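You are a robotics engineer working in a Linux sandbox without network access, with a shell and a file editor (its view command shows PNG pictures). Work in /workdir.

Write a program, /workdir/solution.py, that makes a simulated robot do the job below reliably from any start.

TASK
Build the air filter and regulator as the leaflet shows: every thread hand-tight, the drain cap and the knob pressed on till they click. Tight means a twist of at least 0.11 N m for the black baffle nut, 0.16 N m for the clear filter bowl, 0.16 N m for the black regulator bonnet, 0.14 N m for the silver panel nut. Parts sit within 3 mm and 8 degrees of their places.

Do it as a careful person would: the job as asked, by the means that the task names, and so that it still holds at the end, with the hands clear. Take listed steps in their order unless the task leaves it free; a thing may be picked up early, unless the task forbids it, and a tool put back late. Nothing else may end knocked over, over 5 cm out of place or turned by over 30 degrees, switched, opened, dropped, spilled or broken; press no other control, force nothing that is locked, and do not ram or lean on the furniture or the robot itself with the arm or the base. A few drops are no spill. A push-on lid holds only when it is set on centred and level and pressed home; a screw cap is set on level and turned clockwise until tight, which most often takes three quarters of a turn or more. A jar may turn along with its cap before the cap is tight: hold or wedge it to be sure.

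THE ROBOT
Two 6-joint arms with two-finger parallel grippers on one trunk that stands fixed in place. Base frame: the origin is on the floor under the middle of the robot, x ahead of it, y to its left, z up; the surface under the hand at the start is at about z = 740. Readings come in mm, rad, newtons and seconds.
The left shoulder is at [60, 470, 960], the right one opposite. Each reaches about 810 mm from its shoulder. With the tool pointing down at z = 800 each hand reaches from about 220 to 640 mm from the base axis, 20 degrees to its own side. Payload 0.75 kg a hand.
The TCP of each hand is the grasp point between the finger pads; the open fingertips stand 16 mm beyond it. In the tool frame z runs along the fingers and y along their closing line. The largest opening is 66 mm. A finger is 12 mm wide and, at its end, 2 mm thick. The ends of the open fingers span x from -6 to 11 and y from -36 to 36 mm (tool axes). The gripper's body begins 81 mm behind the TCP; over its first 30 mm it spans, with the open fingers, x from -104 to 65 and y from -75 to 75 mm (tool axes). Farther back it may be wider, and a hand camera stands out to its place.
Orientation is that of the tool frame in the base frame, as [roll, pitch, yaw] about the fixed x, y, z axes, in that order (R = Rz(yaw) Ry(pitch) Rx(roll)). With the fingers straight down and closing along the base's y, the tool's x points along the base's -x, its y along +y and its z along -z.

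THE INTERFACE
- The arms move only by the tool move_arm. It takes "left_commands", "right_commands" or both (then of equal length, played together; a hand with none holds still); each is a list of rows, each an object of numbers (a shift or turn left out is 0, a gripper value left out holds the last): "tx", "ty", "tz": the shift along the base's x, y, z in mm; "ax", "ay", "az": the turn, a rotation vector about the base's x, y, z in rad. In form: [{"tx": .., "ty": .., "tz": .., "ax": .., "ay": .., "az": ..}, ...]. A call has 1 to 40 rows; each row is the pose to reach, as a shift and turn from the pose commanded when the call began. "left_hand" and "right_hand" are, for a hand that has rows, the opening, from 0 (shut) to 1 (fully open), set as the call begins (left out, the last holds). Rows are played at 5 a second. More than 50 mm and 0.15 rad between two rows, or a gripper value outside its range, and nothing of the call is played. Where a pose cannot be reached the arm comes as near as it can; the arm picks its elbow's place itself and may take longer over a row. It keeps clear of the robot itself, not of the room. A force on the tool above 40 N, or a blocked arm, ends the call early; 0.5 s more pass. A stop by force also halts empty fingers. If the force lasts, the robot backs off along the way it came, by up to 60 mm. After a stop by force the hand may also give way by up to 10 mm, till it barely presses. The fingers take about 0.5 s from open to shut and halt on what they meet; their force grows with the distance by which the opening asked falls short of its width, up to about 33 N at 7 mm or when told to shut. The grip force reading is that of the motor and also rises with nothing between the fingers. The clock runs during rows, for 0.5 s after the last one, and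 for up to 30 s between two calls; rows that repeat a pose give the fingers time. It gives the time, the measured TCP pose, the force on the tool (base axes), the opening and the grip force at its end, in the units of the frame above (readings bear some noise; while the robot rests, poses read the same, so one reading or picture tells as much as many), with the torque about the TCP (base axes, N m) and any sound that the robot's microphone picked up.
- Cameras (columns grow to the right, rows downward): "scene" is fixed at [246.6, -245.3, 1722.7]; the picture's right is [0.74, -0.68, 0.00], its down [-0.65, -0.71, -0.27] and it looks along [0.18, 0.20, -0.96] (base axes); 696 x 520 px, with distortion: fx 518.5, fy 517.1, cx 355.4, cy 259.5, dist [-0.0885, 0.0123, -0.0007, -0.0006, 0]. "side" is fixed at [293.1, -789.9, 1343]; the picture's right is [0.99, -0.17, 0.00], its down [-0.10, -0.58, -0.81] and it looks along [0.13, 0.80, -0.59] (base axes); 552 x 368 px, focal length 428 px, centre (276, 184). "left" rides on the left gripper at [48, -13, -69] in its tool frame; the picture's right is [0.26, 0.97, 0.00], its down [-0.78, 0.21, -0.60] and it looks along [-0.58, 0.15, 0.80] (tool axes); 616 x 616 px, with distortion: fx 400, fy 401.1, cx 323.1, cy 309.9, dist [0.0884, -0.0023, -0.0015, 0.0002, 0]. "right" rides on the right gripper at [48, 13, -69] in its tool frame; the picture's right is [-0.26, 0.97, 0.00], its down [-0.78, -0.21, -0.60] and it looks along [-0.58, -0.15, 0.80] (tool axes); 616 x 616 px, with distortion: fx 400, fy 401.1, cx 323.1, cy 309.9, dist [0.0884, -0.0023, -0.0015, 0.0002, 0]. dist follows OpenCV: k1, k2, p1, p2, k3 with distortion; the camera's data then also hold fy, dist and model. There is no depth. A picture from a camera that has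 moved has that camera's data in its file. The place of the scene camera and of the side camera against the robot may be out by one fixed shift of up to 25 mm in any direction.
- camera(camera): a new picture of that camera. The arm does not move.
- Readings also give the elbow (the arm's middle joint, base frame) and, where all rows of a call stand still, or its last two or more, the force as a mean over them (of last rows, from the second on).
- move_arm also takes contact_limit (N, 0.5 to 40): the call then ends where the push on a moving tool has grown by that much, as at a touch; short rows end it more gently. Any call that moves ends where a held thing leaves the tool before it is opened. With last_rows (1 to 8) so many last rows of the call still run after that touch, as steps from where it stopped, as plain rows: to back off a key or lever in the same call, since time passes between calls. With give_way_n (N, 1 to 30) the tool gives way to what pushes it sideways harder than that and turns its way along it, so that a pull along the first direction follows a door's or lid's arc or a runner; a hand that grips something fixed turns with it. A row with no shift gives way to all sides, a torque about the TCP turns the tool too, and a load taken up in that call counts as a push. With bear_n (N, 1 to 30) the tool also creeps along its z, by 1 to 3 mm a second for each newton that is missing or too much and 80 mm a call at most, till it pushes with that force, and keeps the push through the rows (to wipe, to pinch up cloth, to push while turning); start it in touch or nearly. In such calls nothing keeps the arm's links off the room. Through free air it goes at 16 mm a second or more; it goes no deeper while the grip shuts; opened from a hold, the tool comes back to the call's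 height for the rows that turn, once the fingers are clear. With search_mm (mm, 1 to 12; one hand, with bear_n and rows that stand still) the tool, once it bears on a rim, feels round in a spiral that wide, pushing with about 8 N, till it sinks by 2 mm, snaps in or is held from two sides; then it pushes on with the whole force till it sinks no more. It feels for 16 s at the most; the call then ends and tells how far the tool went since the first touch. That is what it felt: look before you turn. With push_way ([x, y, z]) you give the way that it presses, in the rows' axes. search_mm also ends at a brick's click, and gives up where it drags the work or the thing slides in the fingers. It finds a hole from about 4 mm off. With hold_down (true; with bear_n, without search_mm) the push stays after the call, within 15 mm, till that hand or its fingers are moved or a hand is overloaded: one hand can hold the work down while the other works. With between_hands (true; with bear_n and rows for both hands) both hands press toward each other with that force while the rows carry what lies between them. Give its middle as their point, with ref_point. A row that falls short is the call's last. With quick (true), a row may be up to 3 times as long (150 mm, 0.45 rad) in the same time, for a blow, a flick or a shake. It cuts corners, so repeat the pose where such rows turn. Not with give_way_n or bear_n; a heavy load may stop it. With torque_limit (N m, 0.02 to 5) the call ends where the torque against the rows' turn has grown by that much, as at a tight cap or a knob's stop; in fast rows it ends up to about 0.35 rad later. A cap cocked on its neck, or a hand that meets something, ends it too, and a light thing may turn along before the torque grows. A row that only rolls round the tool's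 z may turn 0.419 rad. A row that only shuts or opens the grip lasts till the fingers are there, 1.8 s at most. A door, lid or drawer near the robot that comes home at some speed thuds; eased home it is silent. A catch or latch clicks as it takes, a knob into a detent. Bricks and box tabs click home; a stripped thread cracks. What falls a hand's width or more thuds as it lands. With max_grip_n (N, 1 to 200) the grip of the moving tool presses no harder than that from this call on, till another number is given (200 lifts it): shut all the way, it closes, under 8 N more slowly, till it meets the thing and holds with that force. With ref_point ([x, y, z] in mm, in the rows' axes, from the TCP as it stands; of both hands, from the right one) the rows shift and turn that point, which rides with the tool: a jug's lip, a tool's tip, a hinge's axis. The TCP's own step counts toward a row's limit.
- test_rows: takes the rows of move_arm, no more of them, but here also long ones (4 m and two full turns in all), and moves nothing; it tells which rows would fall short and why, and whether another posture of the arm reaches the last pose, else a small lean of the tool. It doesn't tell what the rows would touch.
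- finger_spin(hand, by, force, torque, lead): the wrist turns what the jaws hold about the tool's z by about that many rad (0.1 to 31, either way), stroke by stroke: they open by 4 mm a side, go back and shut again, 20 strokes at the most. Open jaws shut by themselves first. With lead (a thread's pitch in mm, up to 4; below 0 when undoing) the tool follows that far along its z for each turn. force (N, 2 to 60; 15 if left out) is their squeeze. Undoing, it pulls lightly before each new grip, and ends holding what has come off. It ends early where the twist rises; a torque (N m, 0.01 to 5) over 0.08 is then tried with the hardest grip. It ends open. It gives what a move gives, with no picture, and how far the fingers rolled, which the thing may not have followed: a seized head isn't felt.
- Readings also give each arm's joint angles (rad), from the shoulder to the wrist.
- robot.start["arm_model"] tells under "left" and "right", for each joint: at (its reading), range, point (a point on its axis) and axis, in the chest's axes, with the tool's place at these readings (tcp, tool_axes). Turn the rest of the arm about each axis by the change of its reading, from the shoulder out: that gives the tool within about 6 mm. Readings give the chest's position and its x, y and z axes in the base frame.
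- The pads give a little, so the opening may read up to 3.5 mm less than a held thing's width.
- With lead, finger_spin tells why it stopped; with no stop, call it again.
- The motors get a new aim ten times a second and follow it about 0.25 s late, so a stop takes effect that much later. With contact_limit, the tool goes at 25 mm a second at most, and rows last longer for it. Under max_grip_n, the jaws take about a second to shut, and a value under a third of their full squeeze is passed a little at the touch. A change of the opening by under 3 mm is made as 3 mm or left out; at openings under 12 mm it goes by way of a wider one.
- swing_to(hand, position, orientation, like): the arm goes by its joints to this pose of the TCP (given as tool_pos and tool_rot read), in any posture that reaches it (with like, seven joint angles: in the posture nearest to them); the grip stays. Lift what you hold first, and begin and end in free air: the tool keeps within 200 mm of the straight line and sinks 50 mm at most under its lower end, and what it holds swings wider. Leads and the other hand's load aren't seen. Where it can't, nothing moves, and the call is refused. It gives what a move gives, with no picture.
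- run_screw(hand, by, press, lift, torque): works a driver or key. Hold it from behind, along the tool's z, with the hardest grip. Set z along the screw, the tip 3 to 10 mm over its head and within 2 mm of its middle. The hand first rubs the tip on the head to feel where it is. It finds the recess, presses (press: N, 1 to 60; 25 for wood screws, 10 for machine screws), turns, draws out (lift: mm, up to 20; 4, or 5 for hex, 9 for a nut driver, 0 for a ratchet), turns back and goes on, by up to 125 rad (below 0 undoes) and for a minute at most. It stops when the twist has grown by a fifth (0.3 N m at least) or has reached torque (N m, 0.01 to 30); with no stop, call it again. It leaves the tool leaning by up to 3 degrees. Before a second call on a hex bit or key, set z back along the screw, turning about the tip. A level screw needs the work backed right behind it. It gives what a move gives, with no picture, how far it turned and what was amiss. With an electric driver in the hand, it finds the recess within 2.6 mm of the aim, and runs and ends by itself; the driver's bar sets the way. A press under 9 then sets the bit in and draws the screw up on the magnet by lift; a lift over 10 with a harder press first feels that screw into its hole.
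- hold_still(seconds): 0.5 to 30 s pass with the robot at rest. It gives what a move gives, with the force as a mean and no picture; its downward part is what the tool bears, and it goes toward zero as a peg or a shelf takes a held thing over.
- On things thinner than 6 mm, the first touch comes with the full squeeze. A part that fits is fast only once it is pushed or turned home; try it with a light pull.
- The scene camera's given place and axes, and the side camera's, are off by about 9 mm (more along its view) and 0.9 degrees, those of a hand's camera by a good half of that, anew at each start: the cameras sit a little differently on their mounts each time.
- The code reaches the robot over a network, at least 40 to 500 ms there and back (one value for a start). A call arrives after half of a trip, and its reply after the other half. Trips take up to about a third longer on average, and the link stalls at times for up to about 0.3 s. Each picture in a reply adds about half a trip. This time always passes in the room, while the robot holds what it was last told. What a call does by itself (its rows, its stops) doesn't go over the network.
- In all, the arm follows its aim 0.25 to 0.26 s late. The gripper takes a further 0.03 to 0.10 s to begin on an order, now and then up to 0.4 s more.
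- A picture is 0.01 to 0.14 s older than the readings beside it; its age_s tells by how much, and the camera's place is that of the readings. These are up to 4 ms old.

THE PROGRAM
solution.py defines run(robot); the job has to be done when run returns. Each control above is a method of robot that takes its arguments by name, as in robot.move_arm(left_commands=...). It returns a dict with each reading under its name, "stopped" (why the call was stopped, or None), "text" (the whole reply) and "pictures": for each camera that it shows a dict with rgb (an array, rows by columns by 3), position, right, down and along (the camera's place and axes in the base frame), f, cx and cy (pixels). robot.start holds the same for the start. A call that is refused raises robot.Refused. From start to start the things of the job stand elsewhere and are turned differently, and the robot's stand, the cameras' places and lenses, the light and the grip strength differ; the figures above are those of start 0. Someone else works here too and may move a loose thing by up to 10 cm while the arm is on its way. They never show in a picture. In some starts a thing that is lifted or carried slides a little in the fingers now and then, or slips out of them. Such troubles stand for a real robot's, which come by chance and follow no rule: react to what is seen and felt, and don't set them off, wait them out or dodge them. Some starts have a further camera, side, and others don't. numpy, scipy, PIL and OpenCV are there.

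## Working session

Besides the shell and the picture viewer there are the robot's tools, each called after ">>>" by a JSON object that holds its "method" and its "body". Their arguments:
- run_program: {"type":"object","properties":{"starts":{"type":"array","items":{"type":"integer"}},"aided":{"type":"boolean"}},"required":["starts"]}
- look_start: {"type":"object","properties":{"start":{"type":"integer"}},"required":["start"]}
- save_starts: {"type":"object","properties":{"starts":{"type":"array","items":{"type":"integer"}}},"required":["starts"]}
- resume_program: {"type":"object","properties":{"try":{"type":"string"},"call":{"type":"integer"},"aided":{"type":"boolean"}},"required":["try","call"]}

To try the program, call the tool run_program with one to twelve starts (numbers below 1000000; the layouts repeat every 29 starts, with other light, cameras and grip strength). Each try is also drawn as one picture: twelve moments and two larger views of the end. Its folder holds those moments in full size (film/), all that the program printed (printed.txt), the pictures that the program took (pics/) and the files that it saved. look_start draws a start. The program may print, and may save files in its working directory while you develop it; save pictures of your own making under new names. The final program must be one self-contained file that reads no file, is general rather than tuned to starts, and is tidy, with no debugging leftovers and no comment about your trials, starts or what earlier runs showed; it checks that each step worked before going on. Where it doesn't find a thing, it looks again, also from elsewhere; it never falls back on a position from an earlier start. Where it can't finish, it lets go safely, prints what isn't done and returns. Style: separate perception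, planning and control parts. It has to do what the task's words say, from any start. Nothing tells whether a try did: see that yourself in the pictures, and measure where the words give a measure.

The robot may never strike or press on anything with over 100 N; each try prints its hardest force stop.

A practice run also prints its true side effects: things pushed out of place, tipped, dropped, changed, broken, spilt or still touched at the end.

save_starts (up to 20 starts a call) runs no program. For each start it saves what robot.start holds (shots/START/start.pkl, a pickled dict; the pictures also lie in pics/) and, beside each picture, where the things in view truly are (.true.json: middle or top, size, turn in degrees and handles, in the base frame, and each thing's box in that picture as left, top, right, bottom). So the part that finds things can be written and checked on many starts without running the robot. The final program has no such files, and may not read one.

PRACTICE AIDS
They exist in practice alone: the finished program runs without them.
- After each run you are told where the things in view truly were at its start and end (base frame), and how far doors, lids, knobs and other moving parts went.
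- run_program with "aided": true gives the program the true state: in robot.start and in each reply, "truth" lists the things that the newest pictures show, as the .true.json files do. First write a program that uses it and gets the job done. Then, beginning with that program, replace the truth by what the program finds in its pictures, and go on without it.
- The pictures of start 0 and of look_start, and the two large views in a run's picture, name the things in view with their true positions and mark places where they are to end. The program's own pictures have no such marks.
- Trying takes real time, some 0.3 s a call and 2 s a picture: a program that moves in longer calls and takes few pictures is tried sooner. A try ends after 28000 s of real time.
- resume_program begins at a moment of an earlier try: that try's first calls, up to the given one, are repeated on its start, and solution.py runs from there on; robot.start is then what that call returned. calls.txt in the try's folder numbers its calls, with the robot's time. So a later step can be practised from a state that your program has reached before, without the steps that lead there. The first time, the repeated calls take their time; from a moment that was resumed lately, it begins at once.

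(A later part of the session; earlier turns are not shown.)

```bash
cd /workdir && cat src/80_job.py
```

```text
# =====================================================================================
# The job
# =====================================================================================

class Job(Handler):
    TRIES = 8

    def __init__(self, robot):
        super().__init__(robot)
        self.upset, self.setbacks = False, 0

    def work(self):
        for step in (self.build, self.empty_hands):
            try:
                step()
            except (Setback, self.robot.Refused) as trouble:
                print(f"Stopped: {trouble}")
        undone = [part.kind.name for part in self.scene.parts if not part.home]
        print("Not done: " + ", ".join(undone) if undone else "All parts are home.")

    def build(self):
        parts = self.scene.parts
        self.persist("getting ready", self.wake)
        self.persist("looking round", self.search, parts)
        for part in parts:
            self.persist(part.kind.name, self.clear, part, needed=False)
        for count, part in enumerate(parts, 1):
            self.check(count - 1)
            self.persist(part.kind.name, self.mount, parts[:count])

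    def persist(self, name, step, *arguments, needed=True):
        """Does a step, and after each setback empties its hands and tries again."""
        for _ in range(self.TRIES):
            try:
                if self.upset:
                    self.empty_hands()
                return step(*arguments)
            except (Setback, self.robot.Refused) as trouble:
                print(f"Setback, {name}: {trouble}")
                self.upset, self.setbacks = True, self.setbacks + 1
                self.scene.jolt(1.5)
        if needed:
            raise Setback(f"gave up on: {name}")

    def clear(self, part):
        """Moves a part to an open place while it can still be reached."""
        if part.known and plan_clearing(self.scene, part):
            self.locate(part)
            carry = plan_clearing(self.scene, part)
            if carry:
                self.move(part, carry)

    def mount(self, parts):
        """Sees to it that these parts are home, in their order."""
        for part in parts:
            if not part.home:
                self.fetch(part)
                self.check("on%d" % parts.index(part))
            if part.home:
                continue
            if part.kind.push:
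                press(self, part)
            elif not Turning(self, part).tighten():
                print(f"The {part.kind.name} is down and turns no farther, but its twist could not be felt.")
            part.home = True

    def fetch(self, part):
        """Brings a part from wherever it is onto its seat."""
        for _ in range(6):
            self.locate(part)
            if not part.on:
                carry = plan_carry(self.scene, part)
                if self.move_one_of(hindrances(self.scene, part, carry)):
                    continue
                if carry is None:
                    raise Setback("there is no way to take it")
                self.move(part, carry)
            if part.on:
                return
        raise Setback("it does not get to its seat")

    def locate(self, part):
        """Finds where a part is now. One that was set on, and shows nowhere else, is taken to be there still."""
        least = 1.5 * self.LIKELY if part.on else self.POSSIBLE
        looks = [partial(self.search, [part], least), partial(self.examine, part)]
        if self.scene.over_seat(part):
            looks.reverse()
        if not any(look() for look in looks) and not self.examine(part, whole_body=True):
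            if not part.on:
                raise Setback("it is nowhere to be seen")
            self.scene.suppose_seated(part)
        self.scene.judge(part)

    def move(self, part, carry):
        scene, arm = self.scene, self.arms[carry.take.hand]
        self.trace("carry", part.kind.name, carry.to_seat, carry.cost, carry.leave, self.off(part))
        if carry.to_seat and not scene.over_seat(part):
            self.review(part.kind.axis)
        if carry.source.pose[:3, 2] @ part.pose[:3, 2] < 0:
            part.reverse()
        self.pick(part, carry.take)
        if not carry.to_seat:
            return self.set_down(arm, carry.leave, carry.goal.pose)
        self.set_on(arm, carry.leave)
        part.on = True
        if not scene.shows_seated(self.pictures(self.arms.values()), part):
            self.locate(part)
        scene.judge(part)
        self.trace("on", part.on, self.off(part), self.tz(part.kind))

    def move_one_of(self, parts):
        """Takes the first of these parts that can be taken to an open place, and says whether there was one."""
        for part in parts:
            self.locate(part)
            carry = plan_carry(self.scene, part, to_seat=False)
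            if carry:
                self.move(part, carry)
                return True
        return False

    def review(self, axis):
        """Checks that the loose parts on top of a stack still sit as they should."""
        stack = [part for part in self.scene.parts if part.on and part.kind.axis is axis]
        for part in reversed(stack):
            if part.shaken and not part.kind.proud:
                self.locate(part)
            if part.on:
                break
        if not all(part.on for part in stack):
            raise Setback("an earlier part has shifted")

    def empty_hands(self):
        """Puts a held part down on the mat, and brings both hands clear."""
        arms = list(self.arms.values())[::-1 if self.setbacks % 2 else 1]
        for arm in arms:
            if arm.held is None:
                arm.set_fingers(min(arm.model.opening + 10, FULL_OPENING))
                continue
            arm.set_fingers(0, arm.held.kind.squeeze)
            if arm.model.opening > 0.4 * min(arm.grasp.hold.width, 8):
                self.set_down(arm, *plan_putting_down(self.scene, arm.held, arm.grasp))
            else:
                self.release(arm)
        for arm in arms:
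            self.make_way(arm)
        self.upset = False


def run(robot):
    Job(robot).work()
```

```bash
cd /workdir && cat src/40_scene.py src/65_search.py
```

```text
# =====================================================================================
# Perception: the scene, kept up to date from the hand cameras' pictures
# =====================================================================================

class Part(Link):
    def __init__(self, belief, kind):
        super().__init__(belief, shapes=[kind.shape])
        self.kind, self.known = kind, False
        self.on = False      # it sits on its seat
        self.home = False    # and nothing more has to be done to it
        self.shaken = False  # since it was last seen there
        self.missed = []     # tool poses with which it could not be taken

    def lies(self, parent, pose, spread):
        """It is found with this pose on the mat or the body, give or take a spread in their axes."""
        self.put(parent, pose, 0)
        axes = np.kron(np.eye(2), pose[:3, :3].T)
        self.belief.covariance[self.slot, self.slot] = axes @ np.diag(np.square(spread)) @ axes.T
        self.known = True

    def reverse(self):
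        """Takes its other end for its top."""
        signs, covariance = np.tile([-1, 1, -1], 2), self.belief.covariance
        self.offset, self.correction = self.offset @ self.correction @ self.kind.reversal, np.eye(4)
        covariance[self.slot] *= signs[:, None]
        covariance[:, self.slot] *= signs

    @property
    def middle(self):
        return apply(self.pose, UP * self.kind.height / 2)

    @property
    def play(self):
        """How far it may stand above its seat by now, and by about how much it may lean there."""
        proud = 0 if self.home else self.kind.proud
        return proud, 0.03 + 0.1 * min(proud, 6) / self.kind.radius


class Scene:
    SLIDE = np.array([1, 1, 0, 0, 0, 0.01])  # of the body on the mat

    def __init__(self, start):
        self.belief = Belief()
        self.hands = {hand: HandModel(self.belief, hand, start) for hand in HANDS}
        self.mat = Link(self.belief, shapes=[MAT])
        self.body = Link(self.belief, self.mat, None, (0.4, 0.4, 0.2, 0.001, 0.001, 0.002), BODY_SHAPES)
        self.parts = [Part(self.belief, kind) for kind in KINDS]

    def follow(self, reply):
        for model in self.hands.values():
            model.follow(reply)

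    def jolt(self, shift):
        """The body stands loose on the mat, and may have been pushed about this far."""
        self.body.loosen(shift * self.SLIDE)
        for part in self.parts:
            part.shaken = True

    def seat_of(self, kind, height=None):
        return self.body.pose @ frame(kind.axis + UP * (kind.seat if height is None else height))

    def on_seat(self, part):
        """How far a part is from its seat, and how far its axis leans."""
        pose, kind = part.seen_from(self.body), part.kind
        lean = np.arccos(np.clip(abs(pose[2, 2]) if kind.reversible else pose[2, 2], -1, 1))
        return apply(pose, UP * kind.height / 2) - kind.axis - UP * (kind.seat + kind.height / 2), lean

    def judge(self, part):
        """Notes whether a part, as it was last seen, sits on its seat as it should."""
        (proud, tipping), (offset, lean) = part.play, self.on_seat(part)
        centred = np.hypot(*offset[:2]) < (8 if part.kind.twist else 2.6)
        part.on = bool(centred and offset[2] < proud + 2.5 and lean < 3.7 * tipping)
        part.home, part.shaken = part.on and (part.home or not part.kind.proud), False

    def over_seat(self, part):
        return part.on or part.known and np.hypot(*self.on_seat(part)[0][:2]) < 25

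    def suppose_seated(self, part):
        proud, tipping = part.play
        part.lies(self.body, frame(part.kind.axis + UP * (part.kind.seat + 0.8 * proud)),
                  (1.0, 1.0, 1.0 + 0.3 * proud, tipping, tipping, 0))

    def guide_of(self, kind):
        """The part whose top another first meets, if there is one."""
        return next((part for part in self.parts[:KINDS.index(kind)] if part.kind.axis is kind.axis
                     and abs(part.kind.seat + part.kind.height - kind.entry) < 2), None)

    def blockers(self, hand, link):
        """What may stand between a hand's camera and a link."""
        camera = self.hands[hand].camera
        back, blockers = inverse(camera.pose), []
        for part in self.parts:
            if part.known and part is not link:
                if isinstance(link, Part):
                    here, there = apply(back, [link.middle, part.middle])
                    span = (link.kind.reach + 15) / np.linalg.norm(here) + part.kind.reach / np.linalg.norm(there)
                    if angle_between(here, there) > 1.1 * span:
                        continue
                blockers.append((part.kind.shape, back @ part.pose))
        if link is not self.mat:
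            blockers.append((MAT_CORE, back @ self.mat.pose))
        if link is not self.body:
            blockers += [(shape, back @ self.body.pose) for shape in BODY_SHAPES]
        for name, model in self.hands.items():
            shapes = model.tool.shapes + (GRIPPER_SHAPES[name] if name != hand else [])
            blockers += [(shape, back @ model.tool.pose) for shape in shapes]
        return blockers

    def fit(self, hand, picture, link):
        """Where a picture shows a link. How far away a part is, its size tells only roughly."""
        camera = self.hands[hand].camera
        expected, doubt = link.seen_from(camera), self.belief.doubt(camera, link)
        fit = EdgeFit(picture, link.shapes, self.blockers(hand, link))
        if not isinstance(link, Part):
            return fit.best(expected, doubt)
        ray = np.r_[apply(expected, UP * link.kind.height / 2), 0, 0, 0]
        blur = np.outer(ray, ray) * 0.02 ** 2 + np.diag(np.repeat([0.15, 0.08 / link.kind.reach], 3) ** 2)
        fit.sample_gap = np.clip(35 * link.kind.reach / np.linalg.norm(ray), 2.5, 5)
        sighting = fit.best(expected, doubt + blur)
        return sighting and replace(sighting.blurred(blur), support=sighting.support / link.kind.crisp)

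    def colour_fits(self, hand, picture, part):
        """The share of a part's visible surface that has its colour in a picture."""
        model = self.hands[hand]
        colours = EdgeFit(picture, part.shapes, self.blockers(hand, part)).colours(part.seen_from(model.camera))
        return np.sum(likeness(part.kind, colours - model.mat_colour) > 0.2) / max(len(colours), 1)

    def sight(self, hand, picture, link, support=0.5):
        """Takes in where a picture shows a link, if it does so clearly."""
        sighting = self.fit(hand, picture, link)
        if sighting is None or sighting.support < support or sighting.surprise > 30:
            return None
        self.belief.absorb(self.hands[hand].camera, link, sighting)
        return sighting

    def sight_body(self, hand, picture):
        """Takes in where the body is. Where it shows much better a little way off, it has been pushed."""
        near = self.fit(hand, picture, self.body)
        if near is None:
            return
        if near.merit < 0.7 and near.samples > 80:
            unshaken = self.belief.covariance.copy()
            self.body.loosen(5 * self.SLIDE)
            far = self.fit(hand, picture, self.body)
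            if far is not None and far.merit > max(0.7, near.merit + 0.1):
                near = far
                self.jolt(0)
            else:
                self.belief.covariance = unshaken
        if near.support > 0.6 and near.surprise < 30:
            self.belief.absorb(self.hands[hand].camera, self.body, near)

    def sight_in(self, pictures, link, support=0.5):
        """Does so for pictures by hand, and says how many showed the link."""
        return sum(self.sight(hand, picture, link, support) is not None for hand, picture in pictures.items())

    def confirms(self, pictures, part):
        """Takes in a part and says whether all pictures that should show it do so, in its colour."""
        shown = []
        for hand, picture in pictures.items():
            sighting = self.fit(hand, picture, part)
            if sighting is not None:
                clear = sighting.support > 0.55 and sighting.surprise < 30
                if clear:
                    self.belief.absorb(self.hands[hand].camera, part, sighting)
                shown.append(clear and self.colour_fits(hand, picture, part) > 0.25)
        return bool(shown) and all(shown)

    def shows_seated(self, pictures, part):
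        self.suppose_seated(part)
        return self.confirms(pictures, part)

    def sight_fingers(self, hand, picture):
        """Finds how a camera sits on its hand."""
        model = self.hands[hand]
        sighting = EdgeFit(picture, model.tool.shapes, hides_itself=False).best(
            model.tool.seen_from(model.camera), self.belief.doubt(model.camera, model.tool))
        if sighting is None or sighting.support < 0.88:
            return False
        self.belief.absorb(model.camera, model.tool, sighting)
        return True

    def pinched(self, hand, part, point, width):
        """The fingers have shut on a part: they centre it, and it may have swung or given between them."""
        model = self.hands[hand]
        pose = part.seen_from(model.tool)
        axis = unit(pose[:3, 2] * [1, 0, 1])
        height = (point - pose[:3, 3]) @ pose[:3, 2]
        middle = apply(pose, UP * height) * [1, 0, 1]
        model.pinch.put(model.tool, frame(middle), (1.0, 0.5, 1.0, 0.02, 0.05, 0.02))
        part.put(model.pinch, frame(point * [0, 1, 0] - axis * height, about_y(np.arctan2(axis[0], axis[2]))), 0)
        if part.kind.soft:
            part.shapes = [Turned(part.kind.profile, np.diag([1, min(model.opening / width, 1), 1, 1]))]

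    def let_go(self, part, spread):
        part.hang_on(self.mat)
        part.loosen(spread)
        part.shapes = [part.kind.shape]

    def sight_body_from_afar(self, picture):
        """Finds the body in a fixed camera's picture, as well as that camera's place is known."""
        back = inverse(picture.given_pose)
        axes = np.kron(np.eye(2), back[:3, :3])
        doubt = axes @ np.diag(np.square([60, 70, 12, 0.015, 0.015, 0.04])) @ axes.T
        fits = [EdgeFit(picture, [MAT] + BODY_SHAPES).best(back @ frame((500, y, BODY_LEVEL)), doubt)
                for y in (0, -100, 100)]
        best = max(filter(None, fits), key=lambda fit: fit.support, default=None)
        if best is None or best.support < 0.45:
            return False
        pose = picture.given_pose @ best.pose
        level = frame((*pose[:2, 3], BODY_LEVEL), about_z(np.arctan2(pose[1, 0], pose[0, 0])))
        self.mat.put(None, level, (20, 20, 0.3, 0.001, 0.001, 0.02))
        return True


# =====================================================================================
# Control: looking for things
# =====================================================================================

class Crew:
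    """Both arms, and the looking that they do."""

    SURE, LIKELY, POSSIBLE = 0.45, 0.22, 0.1
    LOW_VIEWS = [(220, 0.55, 0), (200, 0.35, 0.6), (215, 0.8, 0.2), (200, 0.45, -0.2)]  # distance, elevation, aside
    HIGH_VIEWS = [(290, 0.9, 0.1), (270, 1.1, 0.6), (290, 0.75, -0.2)]

    def __init__(self, robot):
        self.robot, self.scene, self.sides = robot, Scene(robot.start), cycle((-0.9, 0.9, -0.5, 0.5, 1.2))
        self.arms = {hand: Arm(self, hand) for hand in HANDS}

    def other(self, arm):
        return self.arms[OTHER[arm.hand]]

    def make_way(self, arm):
        """Parks the other arm, and this one first if it is in that one's way."""
        other = self.other(arm)
        if not other.parked and not flight_is_clear(self.scene, other.hand, parking(other.hand)):
            arm.park()
        other.park()

    def pictures(self, arms):
        """New pictures by hand, from which it has been taken in where the body and the mat are."""
        pictures = {arm.hand: arm.look() for arm in arms}
        for hand, picture in pictures.items():
            self.scene.sight_body(hand, picture)
        self.scene.sight_in(pictures, self.scene.mat, 0.7)
        return pictures

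    def look(self, arms, part):
        """Takes in where a part is, and says how many of these hands' cameras showed it as expected."""
        return self.scene.sight_in(self.pictures(arms), part, 0.47)

    def wake(self):
        """Finds how the cameras sit on the hands, where the body is, and how true the arms are."""
        scene = self.scene
        for hand, arm in self.arms.items():
            mounted = scene.sight_fingers(hand, Picture(self.robot.start["pictures"][hand]))
            arm.swing(joints_for(hand, parking(hand)))
            if not mounted:
                scene.sight_fingers(hand, arm.look())
        if not any(scene.sight_body_from_afar(Picture(self.robot.camera(camera="scene")["pictures"]["scene"]))
                   for _ in range(3)):
            raise Setback("the body is nowhere to be seen")
        for hand, arm in self.arms.items():
            self.make_way(arm)
            for distance, elevation, aside in ((330, 1.0, 0), (250, 0.6, -0.8)):
                point = apply(scene.body.pose, 50 * UP)
                arm.fly(plan_view(scene, hand, point, distance, elevation, aside * SENSE[hand]))
                picture = self.pictures([arm])[hand]
            arm.model.mat_colour = Clutter(scene, hand, picture).mat_colour

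    def view(self, spot, distance, elevation, aside=0.0):
        """What a camera sees of a spot in the mat's frame."""
        point = apply(self.scene.mat.pose, spot)
        arm = min(self.arms.values(), key=lambda arm: np.linalg.norm(point - SHOULDER[arm.hand]))
        self.make_way(arm)
        arm.fly(plan_view(self.scene, arm.hand, point, distance, elevation, aside * SENSE[arm.hand]), FULL_OPENING)
        return Clutter(self.scene, arm.hand, self.pictures([arm])[arm.hand])

    def finds_near(self, spot, kinds):
        """Looks closely at a spot, and from a second side unless what lies there is plain."""
        first = self.view(spot, 175, 1.1)
        finds = first.finds(kinds, closely=spot)
        if 0.03 < max((find.merit for find in finds), default=0) < self.SURE:
            second = self.view(spot, 165, 0.8, next(self.sides))
            finds = borne_out(finds, second) + borne_out(second.finds(kinds, closely=spot), first)
        return [replace(find, close=np.linalg.norm((find.middle - spot)[:2]) < 45) for find in finds]

    def search(self, parts, least=POSSIBLE):
        """Looks for parts on the mat and table, first where they were, until each has shown well
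        or no place is left. Says whether all were found."""
        scene, kinds = self.scene, [part.kind for part in parts]
        last = [apply(inverse(scene.mat.pose), part.middle) * [1, 1, 0] for part in parts if part.known]
        for part in parts:
            part.known = False
        spots, finds, leads = search_spots(), [], list(last)
        for _ in range(20 + len(parts)):
            chosen = sorted_out(finds, self.POSSIBLE)
            doubtful = [find.middle for find in chosen if not find.close and (find.merit < self.SURE or last)]
            all_likely = sum(find.merit > max(self.LIKELY, least) for find in chosen) == len(parts)
            if leads or doubtful and (all_likely or not len(spots)):
                spot = leads.pop() if leads else doubtful[-1]
                finds = [find for find in finds if np.linalg.norm((find.middle - spot)[:2]) > 25]
                finds += self.finds_near(spot, kinds)
            elif len(spots) and not all_likely:
                spot = next_spot(spots, last)
                clutter = self.view(spot, 320, 1.35)
                finds += clutter.finds(kinds)
                spots = spots[~clutter.shows(spots, 20) & (np.linalg.norm(spots - spot, axis=1) > 50)]
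            else:
                break
        for find in sorted_out(finds, least):
            parts[kinds.index(find.rest.kind)].lies(scene.mat, find.pose, find.rest.spread)
        self.trace("found", self.found(parts, finds))
        return all(part.known for part in parts)

    def surround(self, point, distance, elevation, aside):
        """Pictures of a point from both sides."""
        self.make_way(self.arms[HANDS[0]])
        for hand, arm in self.arms.items():
            arm.fly(plan_view(self.scene, hand, point, distance, elevation, aside * SENSE[hand]), FULL_OPENING)
        return self.pictures(self.arms.values())

    def examine(self, part, whole_body=False):
        """Looks for a part on and about its seat, or anywhere on the body, and says whether it showed.
        Any pose but the usual one has to be borne out by further pictures."""
        scene, lead = self.scene, None
        cells = Hunt.cells_on_body(part.kind) if whole_body else Hunt.cells_over(part.kind)
        point = apply(scene.body.pose, np.mean(cells, 0) if whole_body else cells[0] - 14 * UP)
        scene.suppose_seated(part)
        for view in self.HIGH_VIEWS if whole_body else self.LOW_VIEWS:
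            pictures = self.surround(point, *view)
            shown = scene.confirms(pictures, part)
            if not shown and lead is not None:
                part.lies(scene.body, lead, np.repeat([1.5, 0.08], 3))
                shown = scene.confirms(pictures, part)
            self.trace("examined", part.kind.name, shown, self.off(part), self.tz(part.kind))
            if shown:
                return True
            lead = Hunt(scene, part, pictures).best(cells)
            scene.suppose_seated(part)
        part.known = False
        return False
```

```bash
cd /workdir && cat src/45_finding.py
```

```text
# =====================================================================================
# Perception: finding the parts that lie about. What differs from the bare mat and table is
# matched with each part's silhouette in the ways it can rest, then with its edges and colour.
# Poses are in the mat's frame. Colours are logarithms of red, green and blue, less the mat's.
# =====================================================================================

WOOD = np.array([0.28, 0.02, -0.21], np.float32)
GROUND = np.array([column for shape in [WORK_AREA, MAT, BODY_SHAPES[0], STANDS[0]]
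                   for column in shape.columns(np.eye(4))])
LEANS = np.radians([18, 29, 40])


def paint(canvas, picture, shapes, pose, origin=(0, 0)):
    """Adds the silhouette of shapes that have this pose before the camera."""
    for lump in (lump for shape in shapes for lump in shape.lumps):
        points = apply(pose, lump)
        points = points[points[:, 2] > 4]
        if len(points) > 2:
            pixels = np.clip(picture.project(points) - origin, -3000, 3000)
            cv2.fillConvexPoly(canvas, cv2.convexHull(np.rint(pixels * 8).astype(np.int32)), 1, shift=3)
    return canvas


@lru_cache(maxsize=None)
def disc(radius):
    return cv2.getStructuringElement(cv2.MORPH_ELLIPSE, (2 * radius + 1,) * 2)


def grown(mask, pixels):
    return cv2.dilate(mask.astype(np.uint8), disc(pixels)) > 0


def within(block, points):
    return ((points > block.low) & (points < block.high))[..., :2].all(-1)


def likeness(kind, colours):
    """From 0 to 1, how well colours go with a part."""
    own = np.array(kind.colours)
    change = colours[..., None, :] - own
    hue = change.std(-1) / (0.07 + 0.25 * own.std(-1))
    return np.exp(-(hue ** 2 + (change.mean(-1) / (0.7 if kind.shiny else 0.4)) ** 2) / 2).max(-1)


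@dataclass
class Rest:
    """A way in which a part may lie: how it is turned, on what, and how sure that makes its pose."""
    kind: Kind
    rotation: np.ndarray
    ground: float
    spread: tuple
    leaning: bool = False
    askew: bool = False

    @cached_property
    def level(self):
        """The height of the part's middle."""
        return self.ground - ((self.kind.shape.rings - UP * self.kind.height / 2) @ self.rotation[2]).min()

    def along(self, eye, ray):
        middle = eye + ray * (self.level - eye[2]) / min(ray[2], -0.05)
        return frame(middle - self.rotation[:, 2] * self.kind.height / 2, self.rotation)

    def odds(self, pose):
        """Near 1 for a pose that is usual, not sunk into the ground, and borne by it."""
        points = apply(pose, self.kind.shape.rings.reshape(-1, 3))
        outside = np.maximum(beside(GROUND, points), points[:, 2:] - GROUND[:, 6])
        if self.askew:
            return 0.55 * np.exp(-(max(-outside.min() - 1.5, 0) / 5) ** 2)
        if self.leaning:
            unborne = outside[:, 1].min() - 1
        else:
            unborne = beside(GROUND[GROUND[:, 6] == self.ground], apply(pose, UP * self.kind.height / 2)).min()
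        return (1.0 if self.rotation[2, 2] > 0.7 else 0.8) * np.exp(-(max(-outside.min() - 1.5, unborne, 0) / 5) ** 2)


def rotations_at(tilt, step):
    """Rotations with this tilt whose axes are about a step apart."""
    return about_z(np.linspace(0, 2 * np.pi, int(2 * np.pi * np.sin(tilt) / step) + 1, False)) @ about_y(tilt)


def all_tilts(kind):
    return np.radians(np.arange(0, 91 if kind.reversible else 181, 18))


def rests_near(kind, point, tilts):
    """The ways in which a part may rest about here at these tilts, or with None propped up
    anyhow, in lists of those that differ only a little."""
    around = point + about_z(np.arange(8) * np.pi / 4)[:, :, 0] * (10 + 0.3 * kind.height)
    grounds = np.where(beside(GROUND, np.vstack([around, point])) <= 0, GROUND[:, 6], -np.inf).max(1)
    grounds = np.unique(grounds[np.isfinite(grounds)])
    if tilts is None:
        for ground, tilt in product(grounds, all_tilts(kind)):
            yield [Rest(kind, rotation, ground, (3, 3, 2, 0.15, 0.15, 0.15), askew=True)
                   for rotation in rotations_at(tilt, 0.4)]
        return
    count = 24 if kind.height > 50 else 12
    for ground, tilt in product(grounds, tilts):
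        if np.sin(tilt) < 0.01:
            yield [Rest(kind, about_y(tilt), ground, (3, 3, 0.6, 0.006, 0.006, 0))]
        else:
            yield [Rest(kind, about_z(heading) @ about_y(tilt), ground, (3, 3, 0.8, 0.04, 0.04, 0.17))
                   for heading in np.arange(count // 2 if kind.reversible else count) * 2 * np.pi / count]
    outward = (point - np.clip(point, MAT.low + kind.radius, MAT.high - kind.radius))[:2]
    if min(tilts, default=1) < 0.01 and max(kind.radius - 10, 0) < np.linalg.norm(outward) < 2 * kind.radius + 10:
        yield [Rest(kind, about_z(np.arctan2(*outward[::-1])) @ about_y(lean), WORK_AREA.high[2],
                    (3, 3, 1.5, 0.12, 0.12, 0), leaning=True) for lean in LEANS]


@dataclass
class Find:
    rest: Rest
    pose: np.ndarray
    merit: float
    close: bool = False

    @property
    def middle(self):
        return apply(self.pose, UP * self.rest.kind.height / 2)

    def overlaps(self, other):
        mine, theirs = (np.array(find.rest.kind.shape.columns(find.pose)) for find in (self, other))
        return beside(mine, theirs).min() < 0 or beside(theirs, mine).min() < 0


class Clutter:
    """What a hand's picture shows besides the mat, the table and all that is known."""

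    def __init__(self, scene, hand, picture):
        self.picture, camera = picture, scene.hands[hand].camera
        self.mat = scene.mat.seen_from(camera)
        self.blockers = scene.blockers(hand, None)
        size = picture.rgb.shape[:2]
        self.eye = inverse(self.mat)[:3, 3]
        self.rays = picture.rays(np.indices(size)[::-1].reshape(2, -1).T).reshape(*size, 3) @ self.mat[:3, :3]
        on_mat, on_table = (self.eye + self.rays * (self.eye[2] - top) / np.maximum(-self.rays[..., 2:], 1e-3)
                            for top in (MAT.high[2], WORK_AREA.high[2]))
        mat = within(MAT, on_mat)
        wood = within(WORK_AREA, on_table) & ~mat & ~within(MAT, on_table)
        self.scale = picture.focal[0] / (self.eye[2] - MAT.high[2])

        model = scene.hands[hand]
        self.hidden = paint(np.zeros(size, np.uint8), picture, model.tool.shapes, model.tool.seen_from(camera)) > 0
        known = paint(np.zeros(size, np.uint8), picture, LEAFLET + STANDS[1:], self.mat)
        for shape, pose in self.blockers:
            paint(known, picture, [] if shape is MAT_CORE else [shape], pose)
        self.open = ~grown(known, 3) & (mat | within(WORK_AREA, on_table))
        margin = int(1.5 + 1.5 * self.scale)
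        mat, wood = ~grown(~mat, margin), ~grown(~wood, margin)

        light = self.light(mat & self.open, wood & self.open)
        self.colour, self.mat_colour = picture.colours - light, np.median(light, axis=(0, 1))
        hue = WOOD - WOOD.mean()
        woodiness = np.where(mat | wood, wood, np.clip(self.colour @ hue / (hue @ hue), 0, 1)).astype(np.float32)
        oddness = self.oddness(self.colour - woodiness[..., None] * WOOD, np.where(mat, 0.045, 0.11), 0.65)
        self.odd = np.where(self.open, np.clip(oddness - 0.5, 0, 1), 0.5).astype(np.float32)

    @staticmethod
    def oddness(change, tint, shade):
        """Over 1 where a change of colour is more than shade or grain can make."""
        brighter = change.mean(-1)
        hue = np.linalg.norm(change - brighter[..., None], axis=-1)
        return np.hypot(hue / (tint + 0.12 * np.abs(brighter)), brighter / np.where(brighter > 0, 0.27, shade))

    def light(self, mat, wood):
        """The colour that the mat would have at each pixel."""
        bare = (self.picture.colours - wood[..., None] * WOOD)[::4, ::4]
        ground = (mat | wood)[::4, ::4]
        light = np.median(bare[ground], axis=0) if ground.any() else np.zeros(3)
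        for tint, span in ((0.16, 60), (0.1, 30), (0.07, 16)):
            weight = (ground & (self.oddness(bare - light, tint, 0.3) < 1.0)).astype(np.float32)
            blur = partial(cv2.GaussianBlur, ksize=(0, 0), sigmaX=span * self.scale / 4)
            light = (blur(bare * weight[..., None]) + 0.02 * light) / (blur(weight) + 0.02)[..., None]
        return cv2.resize(light.astype(np.float32), mat.shape[::-1])

    def shows(self, points, radius):
        """Whether each of these places is in clear and near view, with so much room round it."""
        points = apply(self.mat, points)
        pixels = np.rint(self.picture.project(points)).astype(int)
        inside = self.picture.contains(pixels) & (points[:, 2] > 0) & (np.linalg.norm(points, axis=1) < 430)
        room = cv2.distanceTransform(np.pad(~self.hidden, 1).astype(np.uint8), cv2.DIST_L2, 3)
        pixels[~inside] = 0
        return inside & (room[pixels[:, 1], pixels[:, 0]] * points[:, 2] > radius * self.picture.focal[0])

    def patches(self):
        """The pixels (columns and rows) of each odd patch that is large enough for a part."""
        odd = cv2.medianBlur(self.odd, 5) > 0.5
        count, labels = cv2.connectedComponents(grown(odd, 2).astype(np.uint8))
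        pixels, labels = np.argwhere(odd)[:, ::-1], labels[odd]
        patches = (pixels[labels == label] for label in range(1, count))
        return [patch for patch in patches if len(patch) > 25 * self.scale ** 2]

    def silhouette(self, kind, pose):
        """A part's silhouette with a border, and the pixel at which the middle of that is."""
        seen = self.mat @ pose
        middle = apply(seen, UP * kind.height / 2)
        pixel = np.rint(self.picture.project(middle)).astype(int)
        half = int(min(np.abs(self.picture.project(apply(seen, kind.shape.rings)) - pixel).max() * 1.1, 330)) + 4
        canvas = np.zeros((2 * half + 1,) * 2, np.uint8)
        return paint(canvas, self.picture, [kind.shape], seen, pixel - half), pixel

    @staticmethod
    def around(image, low, high, fill):
        """The part of an image from one pixel to another, filled out where it has none."""
        size = np.array(image.shape[1::-1])
        first, last = np.clip(low, 0, size), np.clip(high + 1, 0, size)
        part = np.full((*(high + 1 - low)[::-1], *image.shape[2:]), fill, image.dtype)
        if (last > first).all():
            (a, b), (c, d) = first - low, last - low
            part[b:d, a:c] = image[first[1]:last[1], first[0]:last[0]]
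        return part

    @staticmethod
    def rims(inside, fineness=30):
        """A band within a silhouette's edge, and one outside it."""
        width = max(3, len(inside) // fineness)
        return (inside - cv2.erode(inside, disc(width)),
                cv2.dilate(inside, disc(width + 1)) - cv2.dilate(inside, disc(1)))

    def match(self, rest, low, high):
        """Where between two pixels a part's rim best has odd pixels inside it and plain ones outside."""
        middle = (low + high) // 2
        inside, _ = self.silhouette(rest.kind, rest.along(self.eye, self.rays[middle[1], middle[0]]))
        inner, outer = (band.astype(np.float32) / max(int(band.sum()), 1) for band in self.rims(inside, 16))
        half = len(inside) // 2
        merits = cv2.matchTemplate(self.around(self.odd, low - half, high + half, 0.5), inner - outer, cv2.TM_CCORR)
        row, column = np.unravel_index(merits.argmax(), merits.shape)
        return Find(rest, rest.along(self.eye, self.rays[low[1] + row, low[0] + column]), float(merits.max()))

    def looks_like(self, kind, pose):
        """How much the pixels in and round a part's silhouette speak for it."""
        inside, pixel = self.silhouette(kind, pose)
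        odd, open_, colour = (self.around(image, pixel - len(inside) // 2, pixel + len(inside) // 2, 0)
                              for image in (self.odd, self.open, self.colour))
        inner, outer = (odd[(band > 0) & open_] for band in self.rims(inside))
        weights = cv2.erode(inside, disc(1)) * open_ * odd ** 2
        if min(len(inner), len(outer), weights.sum()) < 8:
            return 0.0
        shown = len(inner) / self.rims(inside)[0].sum()
        return float(np.sqrt(max(inner.mean() - outer.mean(), 0) * shown)
                     * likeness(kind, np.average(colour, (0, 1), weights)))

    def confirmed(self, find):
        """The find with its pose fitted to the edges, and a merit that counts them too."""
        rest, axes = find.rest, np.kron(np.eye(2), self.mat[:3, :3])
        sighting = EdgeFit(self.picture, [rest.kind.shape], self.blockers).best(
            self.mat @ find.pose, axes @ np.diag(np.square(rest.spread)) @ axes.T)
        if sighting is None:
            return Find(rest, find.pose, 0.0)
        pose = inverse(self.mat) @ sighting.pose
        edges = max(sighting.merit / np.sqrt(rest.kind.crisp) - 0.35, 0) / 0.5 * (1 - np.exp(-sighting.samples / 30))
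        return Find(rest, pose, self.looks_like(rest.kind, pose) * edges * rest.odds(pose))

    def finds_at(self, patch, kind, tilts, count=1):
        low, high = patch.min(0), patch.max(0)
        ray = self.rays[tuple((low + high)[::-1] // 2)]
        point = self.eye + ray * (min(kind.radius, kind.height / 2) - 8 - self.eye[2]) / min(ray[2], -0.05)
        radius = kind.radius * self.picture.focal[0] / np.linalg.norm(point - self.eye)
        if (likeness(kind, self.colour[patch[:, 1], patch[:, 0]]) > 0.2).sum() > 0.45 * radius ** 2:
            for rests in rests_near(kind, point, tilts):
                for find in best_first(self.match(rest, low, high) for rest in rests)[:count]:
                    if find.merit > 0.12 and self.looks_like(kind, find.pose) * find.rest.odds(find.pose) > 0.16:
                        yield self.confirmed(find)

    def finds(self, kinds, closely=None):
        """All that may be one of these parts, or with closely all near that spot. Away from
        it, odd ways to lie are tried only where standing explains little."""
        finds, near, thorough = [], [], closely is not None
        for patch in self.patches():
            if thorough:
                spot = apply(self.mat, closely)
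                apart = np.linalg.norm(patch - self.picture.project(spot), axis=1).min()
                if apart * spot[2] > 25 * self.picture.focal[0]:
                    continue
            standing = [find for kind in kinds for find in self.finds_at(patch, kind, kind.rests[:1])]
            best = max(standing, key=lambda find: find.merit, default=None)
            finds += standing
            if (thorough or best is None or best.merit < 0.5
                    or self.silhouette(best.rest.kind, best.pose)[0].sum() < 0.6 * len(patch)):
                finds += [find for kind in kinds
                          for find in self.finds_at(patch, kind, kind.rests[1:], 3 if thorough else 1)]
            near.append(patch)
        if thorough and len(kinds) == 1 and not any(find.merit > 0.45 for find in finds):
            finds += [find for patch in near for find in self.finds_at(patch, kinds[0], None)]
        return finds


def best_first(finds):
    return sorted(finds, key=lambda find: -find.merit)


def borne_out(finds, clutter):
    """The best of some finds, each judged anew by what another view shows of it."""
    return [replace(find, merit=max(find.merit / 2, 1.4 * np.sqrt(find.merit * clutter.confirmed(find).merit)))
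            for find in best_first(finds)[:8]]


def sorted_out(finds, least):
    """The best finds such that no part is found twice and no two in the same place."""
    chosen = []
    for find in best_first(finds):
        taken = any(find.rest.kind is other.rest.kind or find.overlaps(other) for other in chosen)
        if find.merit > least and not taken:
            chosen.append(find)
    return chosen


class Hunt:
    """Finds a part in any pose on or about the body, where two pictures agree on its edges and colour."""

    CELL = 36
    GRID = np.array(list(product(np.linspace(-CELL / 2, CELL / 2, 13), repeat=3)))

    def __init__(self, scene, part, pictures):
        self.scene, self.part, self.kind, self.pictures = scene, part, part.kind, pictures
        self.bodies = {hand: scene.body.seen_from(scene.hands[hand].camera) for hand in pictures}
        self.alike = {hand: cv2.GaussianBlur(np.minimum(2 * likeness(
            self.kind, picture.colours - scene.hands[hand].mat_colour), 1), (0, 0), 1.5)
            for hand, picture in pictures.items()}

    def promise(self, hand, pose, shifts):
        """How much a picture speaks for a pose that is moved by each of these shifts."""
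        picture, seen = self.pictures[hand], self.bodies[hand] @ pose
        fit = EdgeFit(picture, [self.kind.shape])
        outline = fit.outline(seen)
        if len(outline) < fit.FEWEST_SAMPLES:
            return np.zeros(len(shifts))
        pixels, normals, _ = fit.linearised(outline[::len(outline) // 70 + 1], seen)
        middle = apply(seen, UP * self.kind.height / 2)
        moves = (picture.project(middle + shifts @ self.bodies[hand][:3, :3].T) - picture.project(middle))[:, None]
        surface = (picture.project(apply(seen, self.kind.shape.surface[::7])) + moves).astype(np.float32)
        colour = cv2.remap(self.alike[hand], surface[..., 0], surface[..., 1], cv2.INTER_NEAREST).mean(1)
        return picture.edge_likeness(pixels + moves, normals, 3).mean(1) * np.minimum(colour, 0.6)

    def leads(self, middle):
        """The best place in a cell for each way that the part may be turned."""
        for rotation in np.vstack([rotations_at(tilt, 0.33) for tilt in all_tilts(self.kind)]):
            pose = frame(middle - rotation[:, 2] * self.kind.height / 2, rotation)
            promise = np.prod([self.promise(hand, pose, self.GRID) for hand in self.pictures], 0)
            yield promise.max(), shifted(pose, self.GRID[promise.argmax()])

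    def fitted(self, pose):
        """The pose fitted to each picture in turn, and how well the worst bears it out."""
        merits, doubt = {}, np.diag(np.repeat([2.5, 0.13], 3) ** 2)
        for hand, picture in 2 * list(self.pictures.items()):
            body, axes = self.bodies[hand], np.kron(np.eye(2), self.bodies[hand][:3, :3])
            self.part.lies(self.scene.body, pose, np.zeros(6))
            fit = EdgeFit(picture, [self.kind.shape], self.scene.blockers(hand, self.part), sample_gap=3)
            sighting = fit.best(body @ pose, axes @ doubt @ axes.T)
            if sighting is None:
                return 0.0, pose
            pose = inverse(body) @ sighting.pose
            doubt = np.linalg.inv(np.linalg.inv(doubt) + 0.3 * axes.T @ sighting.information @ axes)
            merits[hand] = (sighting.merit / self.kind.crisp * (1 - np.exp(-sighting.samples / 20))
                            * min(2 * self.scene.colour_fits(hand, picture, self.part), 1))
        return min(merits.values()), pose

    def best(self, cells):
        """The part's likeliest pose with its middle in one of these cells, in the body's frame, if any is likely."""
        leads = sorted((lead for cell in cells for lead in self.leads(cell)), key=lambda lead: -lead[0])
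        poses = [pose for _, pose in leads[:6 + len(cells)]]
        poses += [pose @ self.kind.reversal for pose in poses if pose[2, 2] < -0.7]
        merit, pose = max(map(self.fitted, poses), key=lambda fit: fit[0] + 0.08 * (fit[1][2, 2] > 0.7))
        return pose if merit > 0.45 else None

    @classmethod
    def cells_over(cls, kind):
        low = kind.seat + kind.height / 2 - 4
        return [kind.axis + UP * (height + cls.CELL / 2)
                for height in np.arange(low, kind.entry + kind.reach, cls.CELL)]

    @classmethod
    def cells_on_body(cls, kind):
        """Those in which a part may rest on the plate or a block, or lean on them."""
        columns = np.array([column for shape in BODY_SHAPES[:4] for column in shape.columns(np.eye(4))])
        spots = cls.CELL * np.array(list(product(np.arange(-1.5, 2), np.arange(-2.5, 3), [0])))
        return [spot + UP * (top + max(kind.radius, 14)) for spot, gaps in zip(spots, beside(columns, spots))
                for top, near in ((columns[0, 6], gaps[1:3].min() > -8), (columns[1, 6], gaps[1:].min() < 12)) if near]
```

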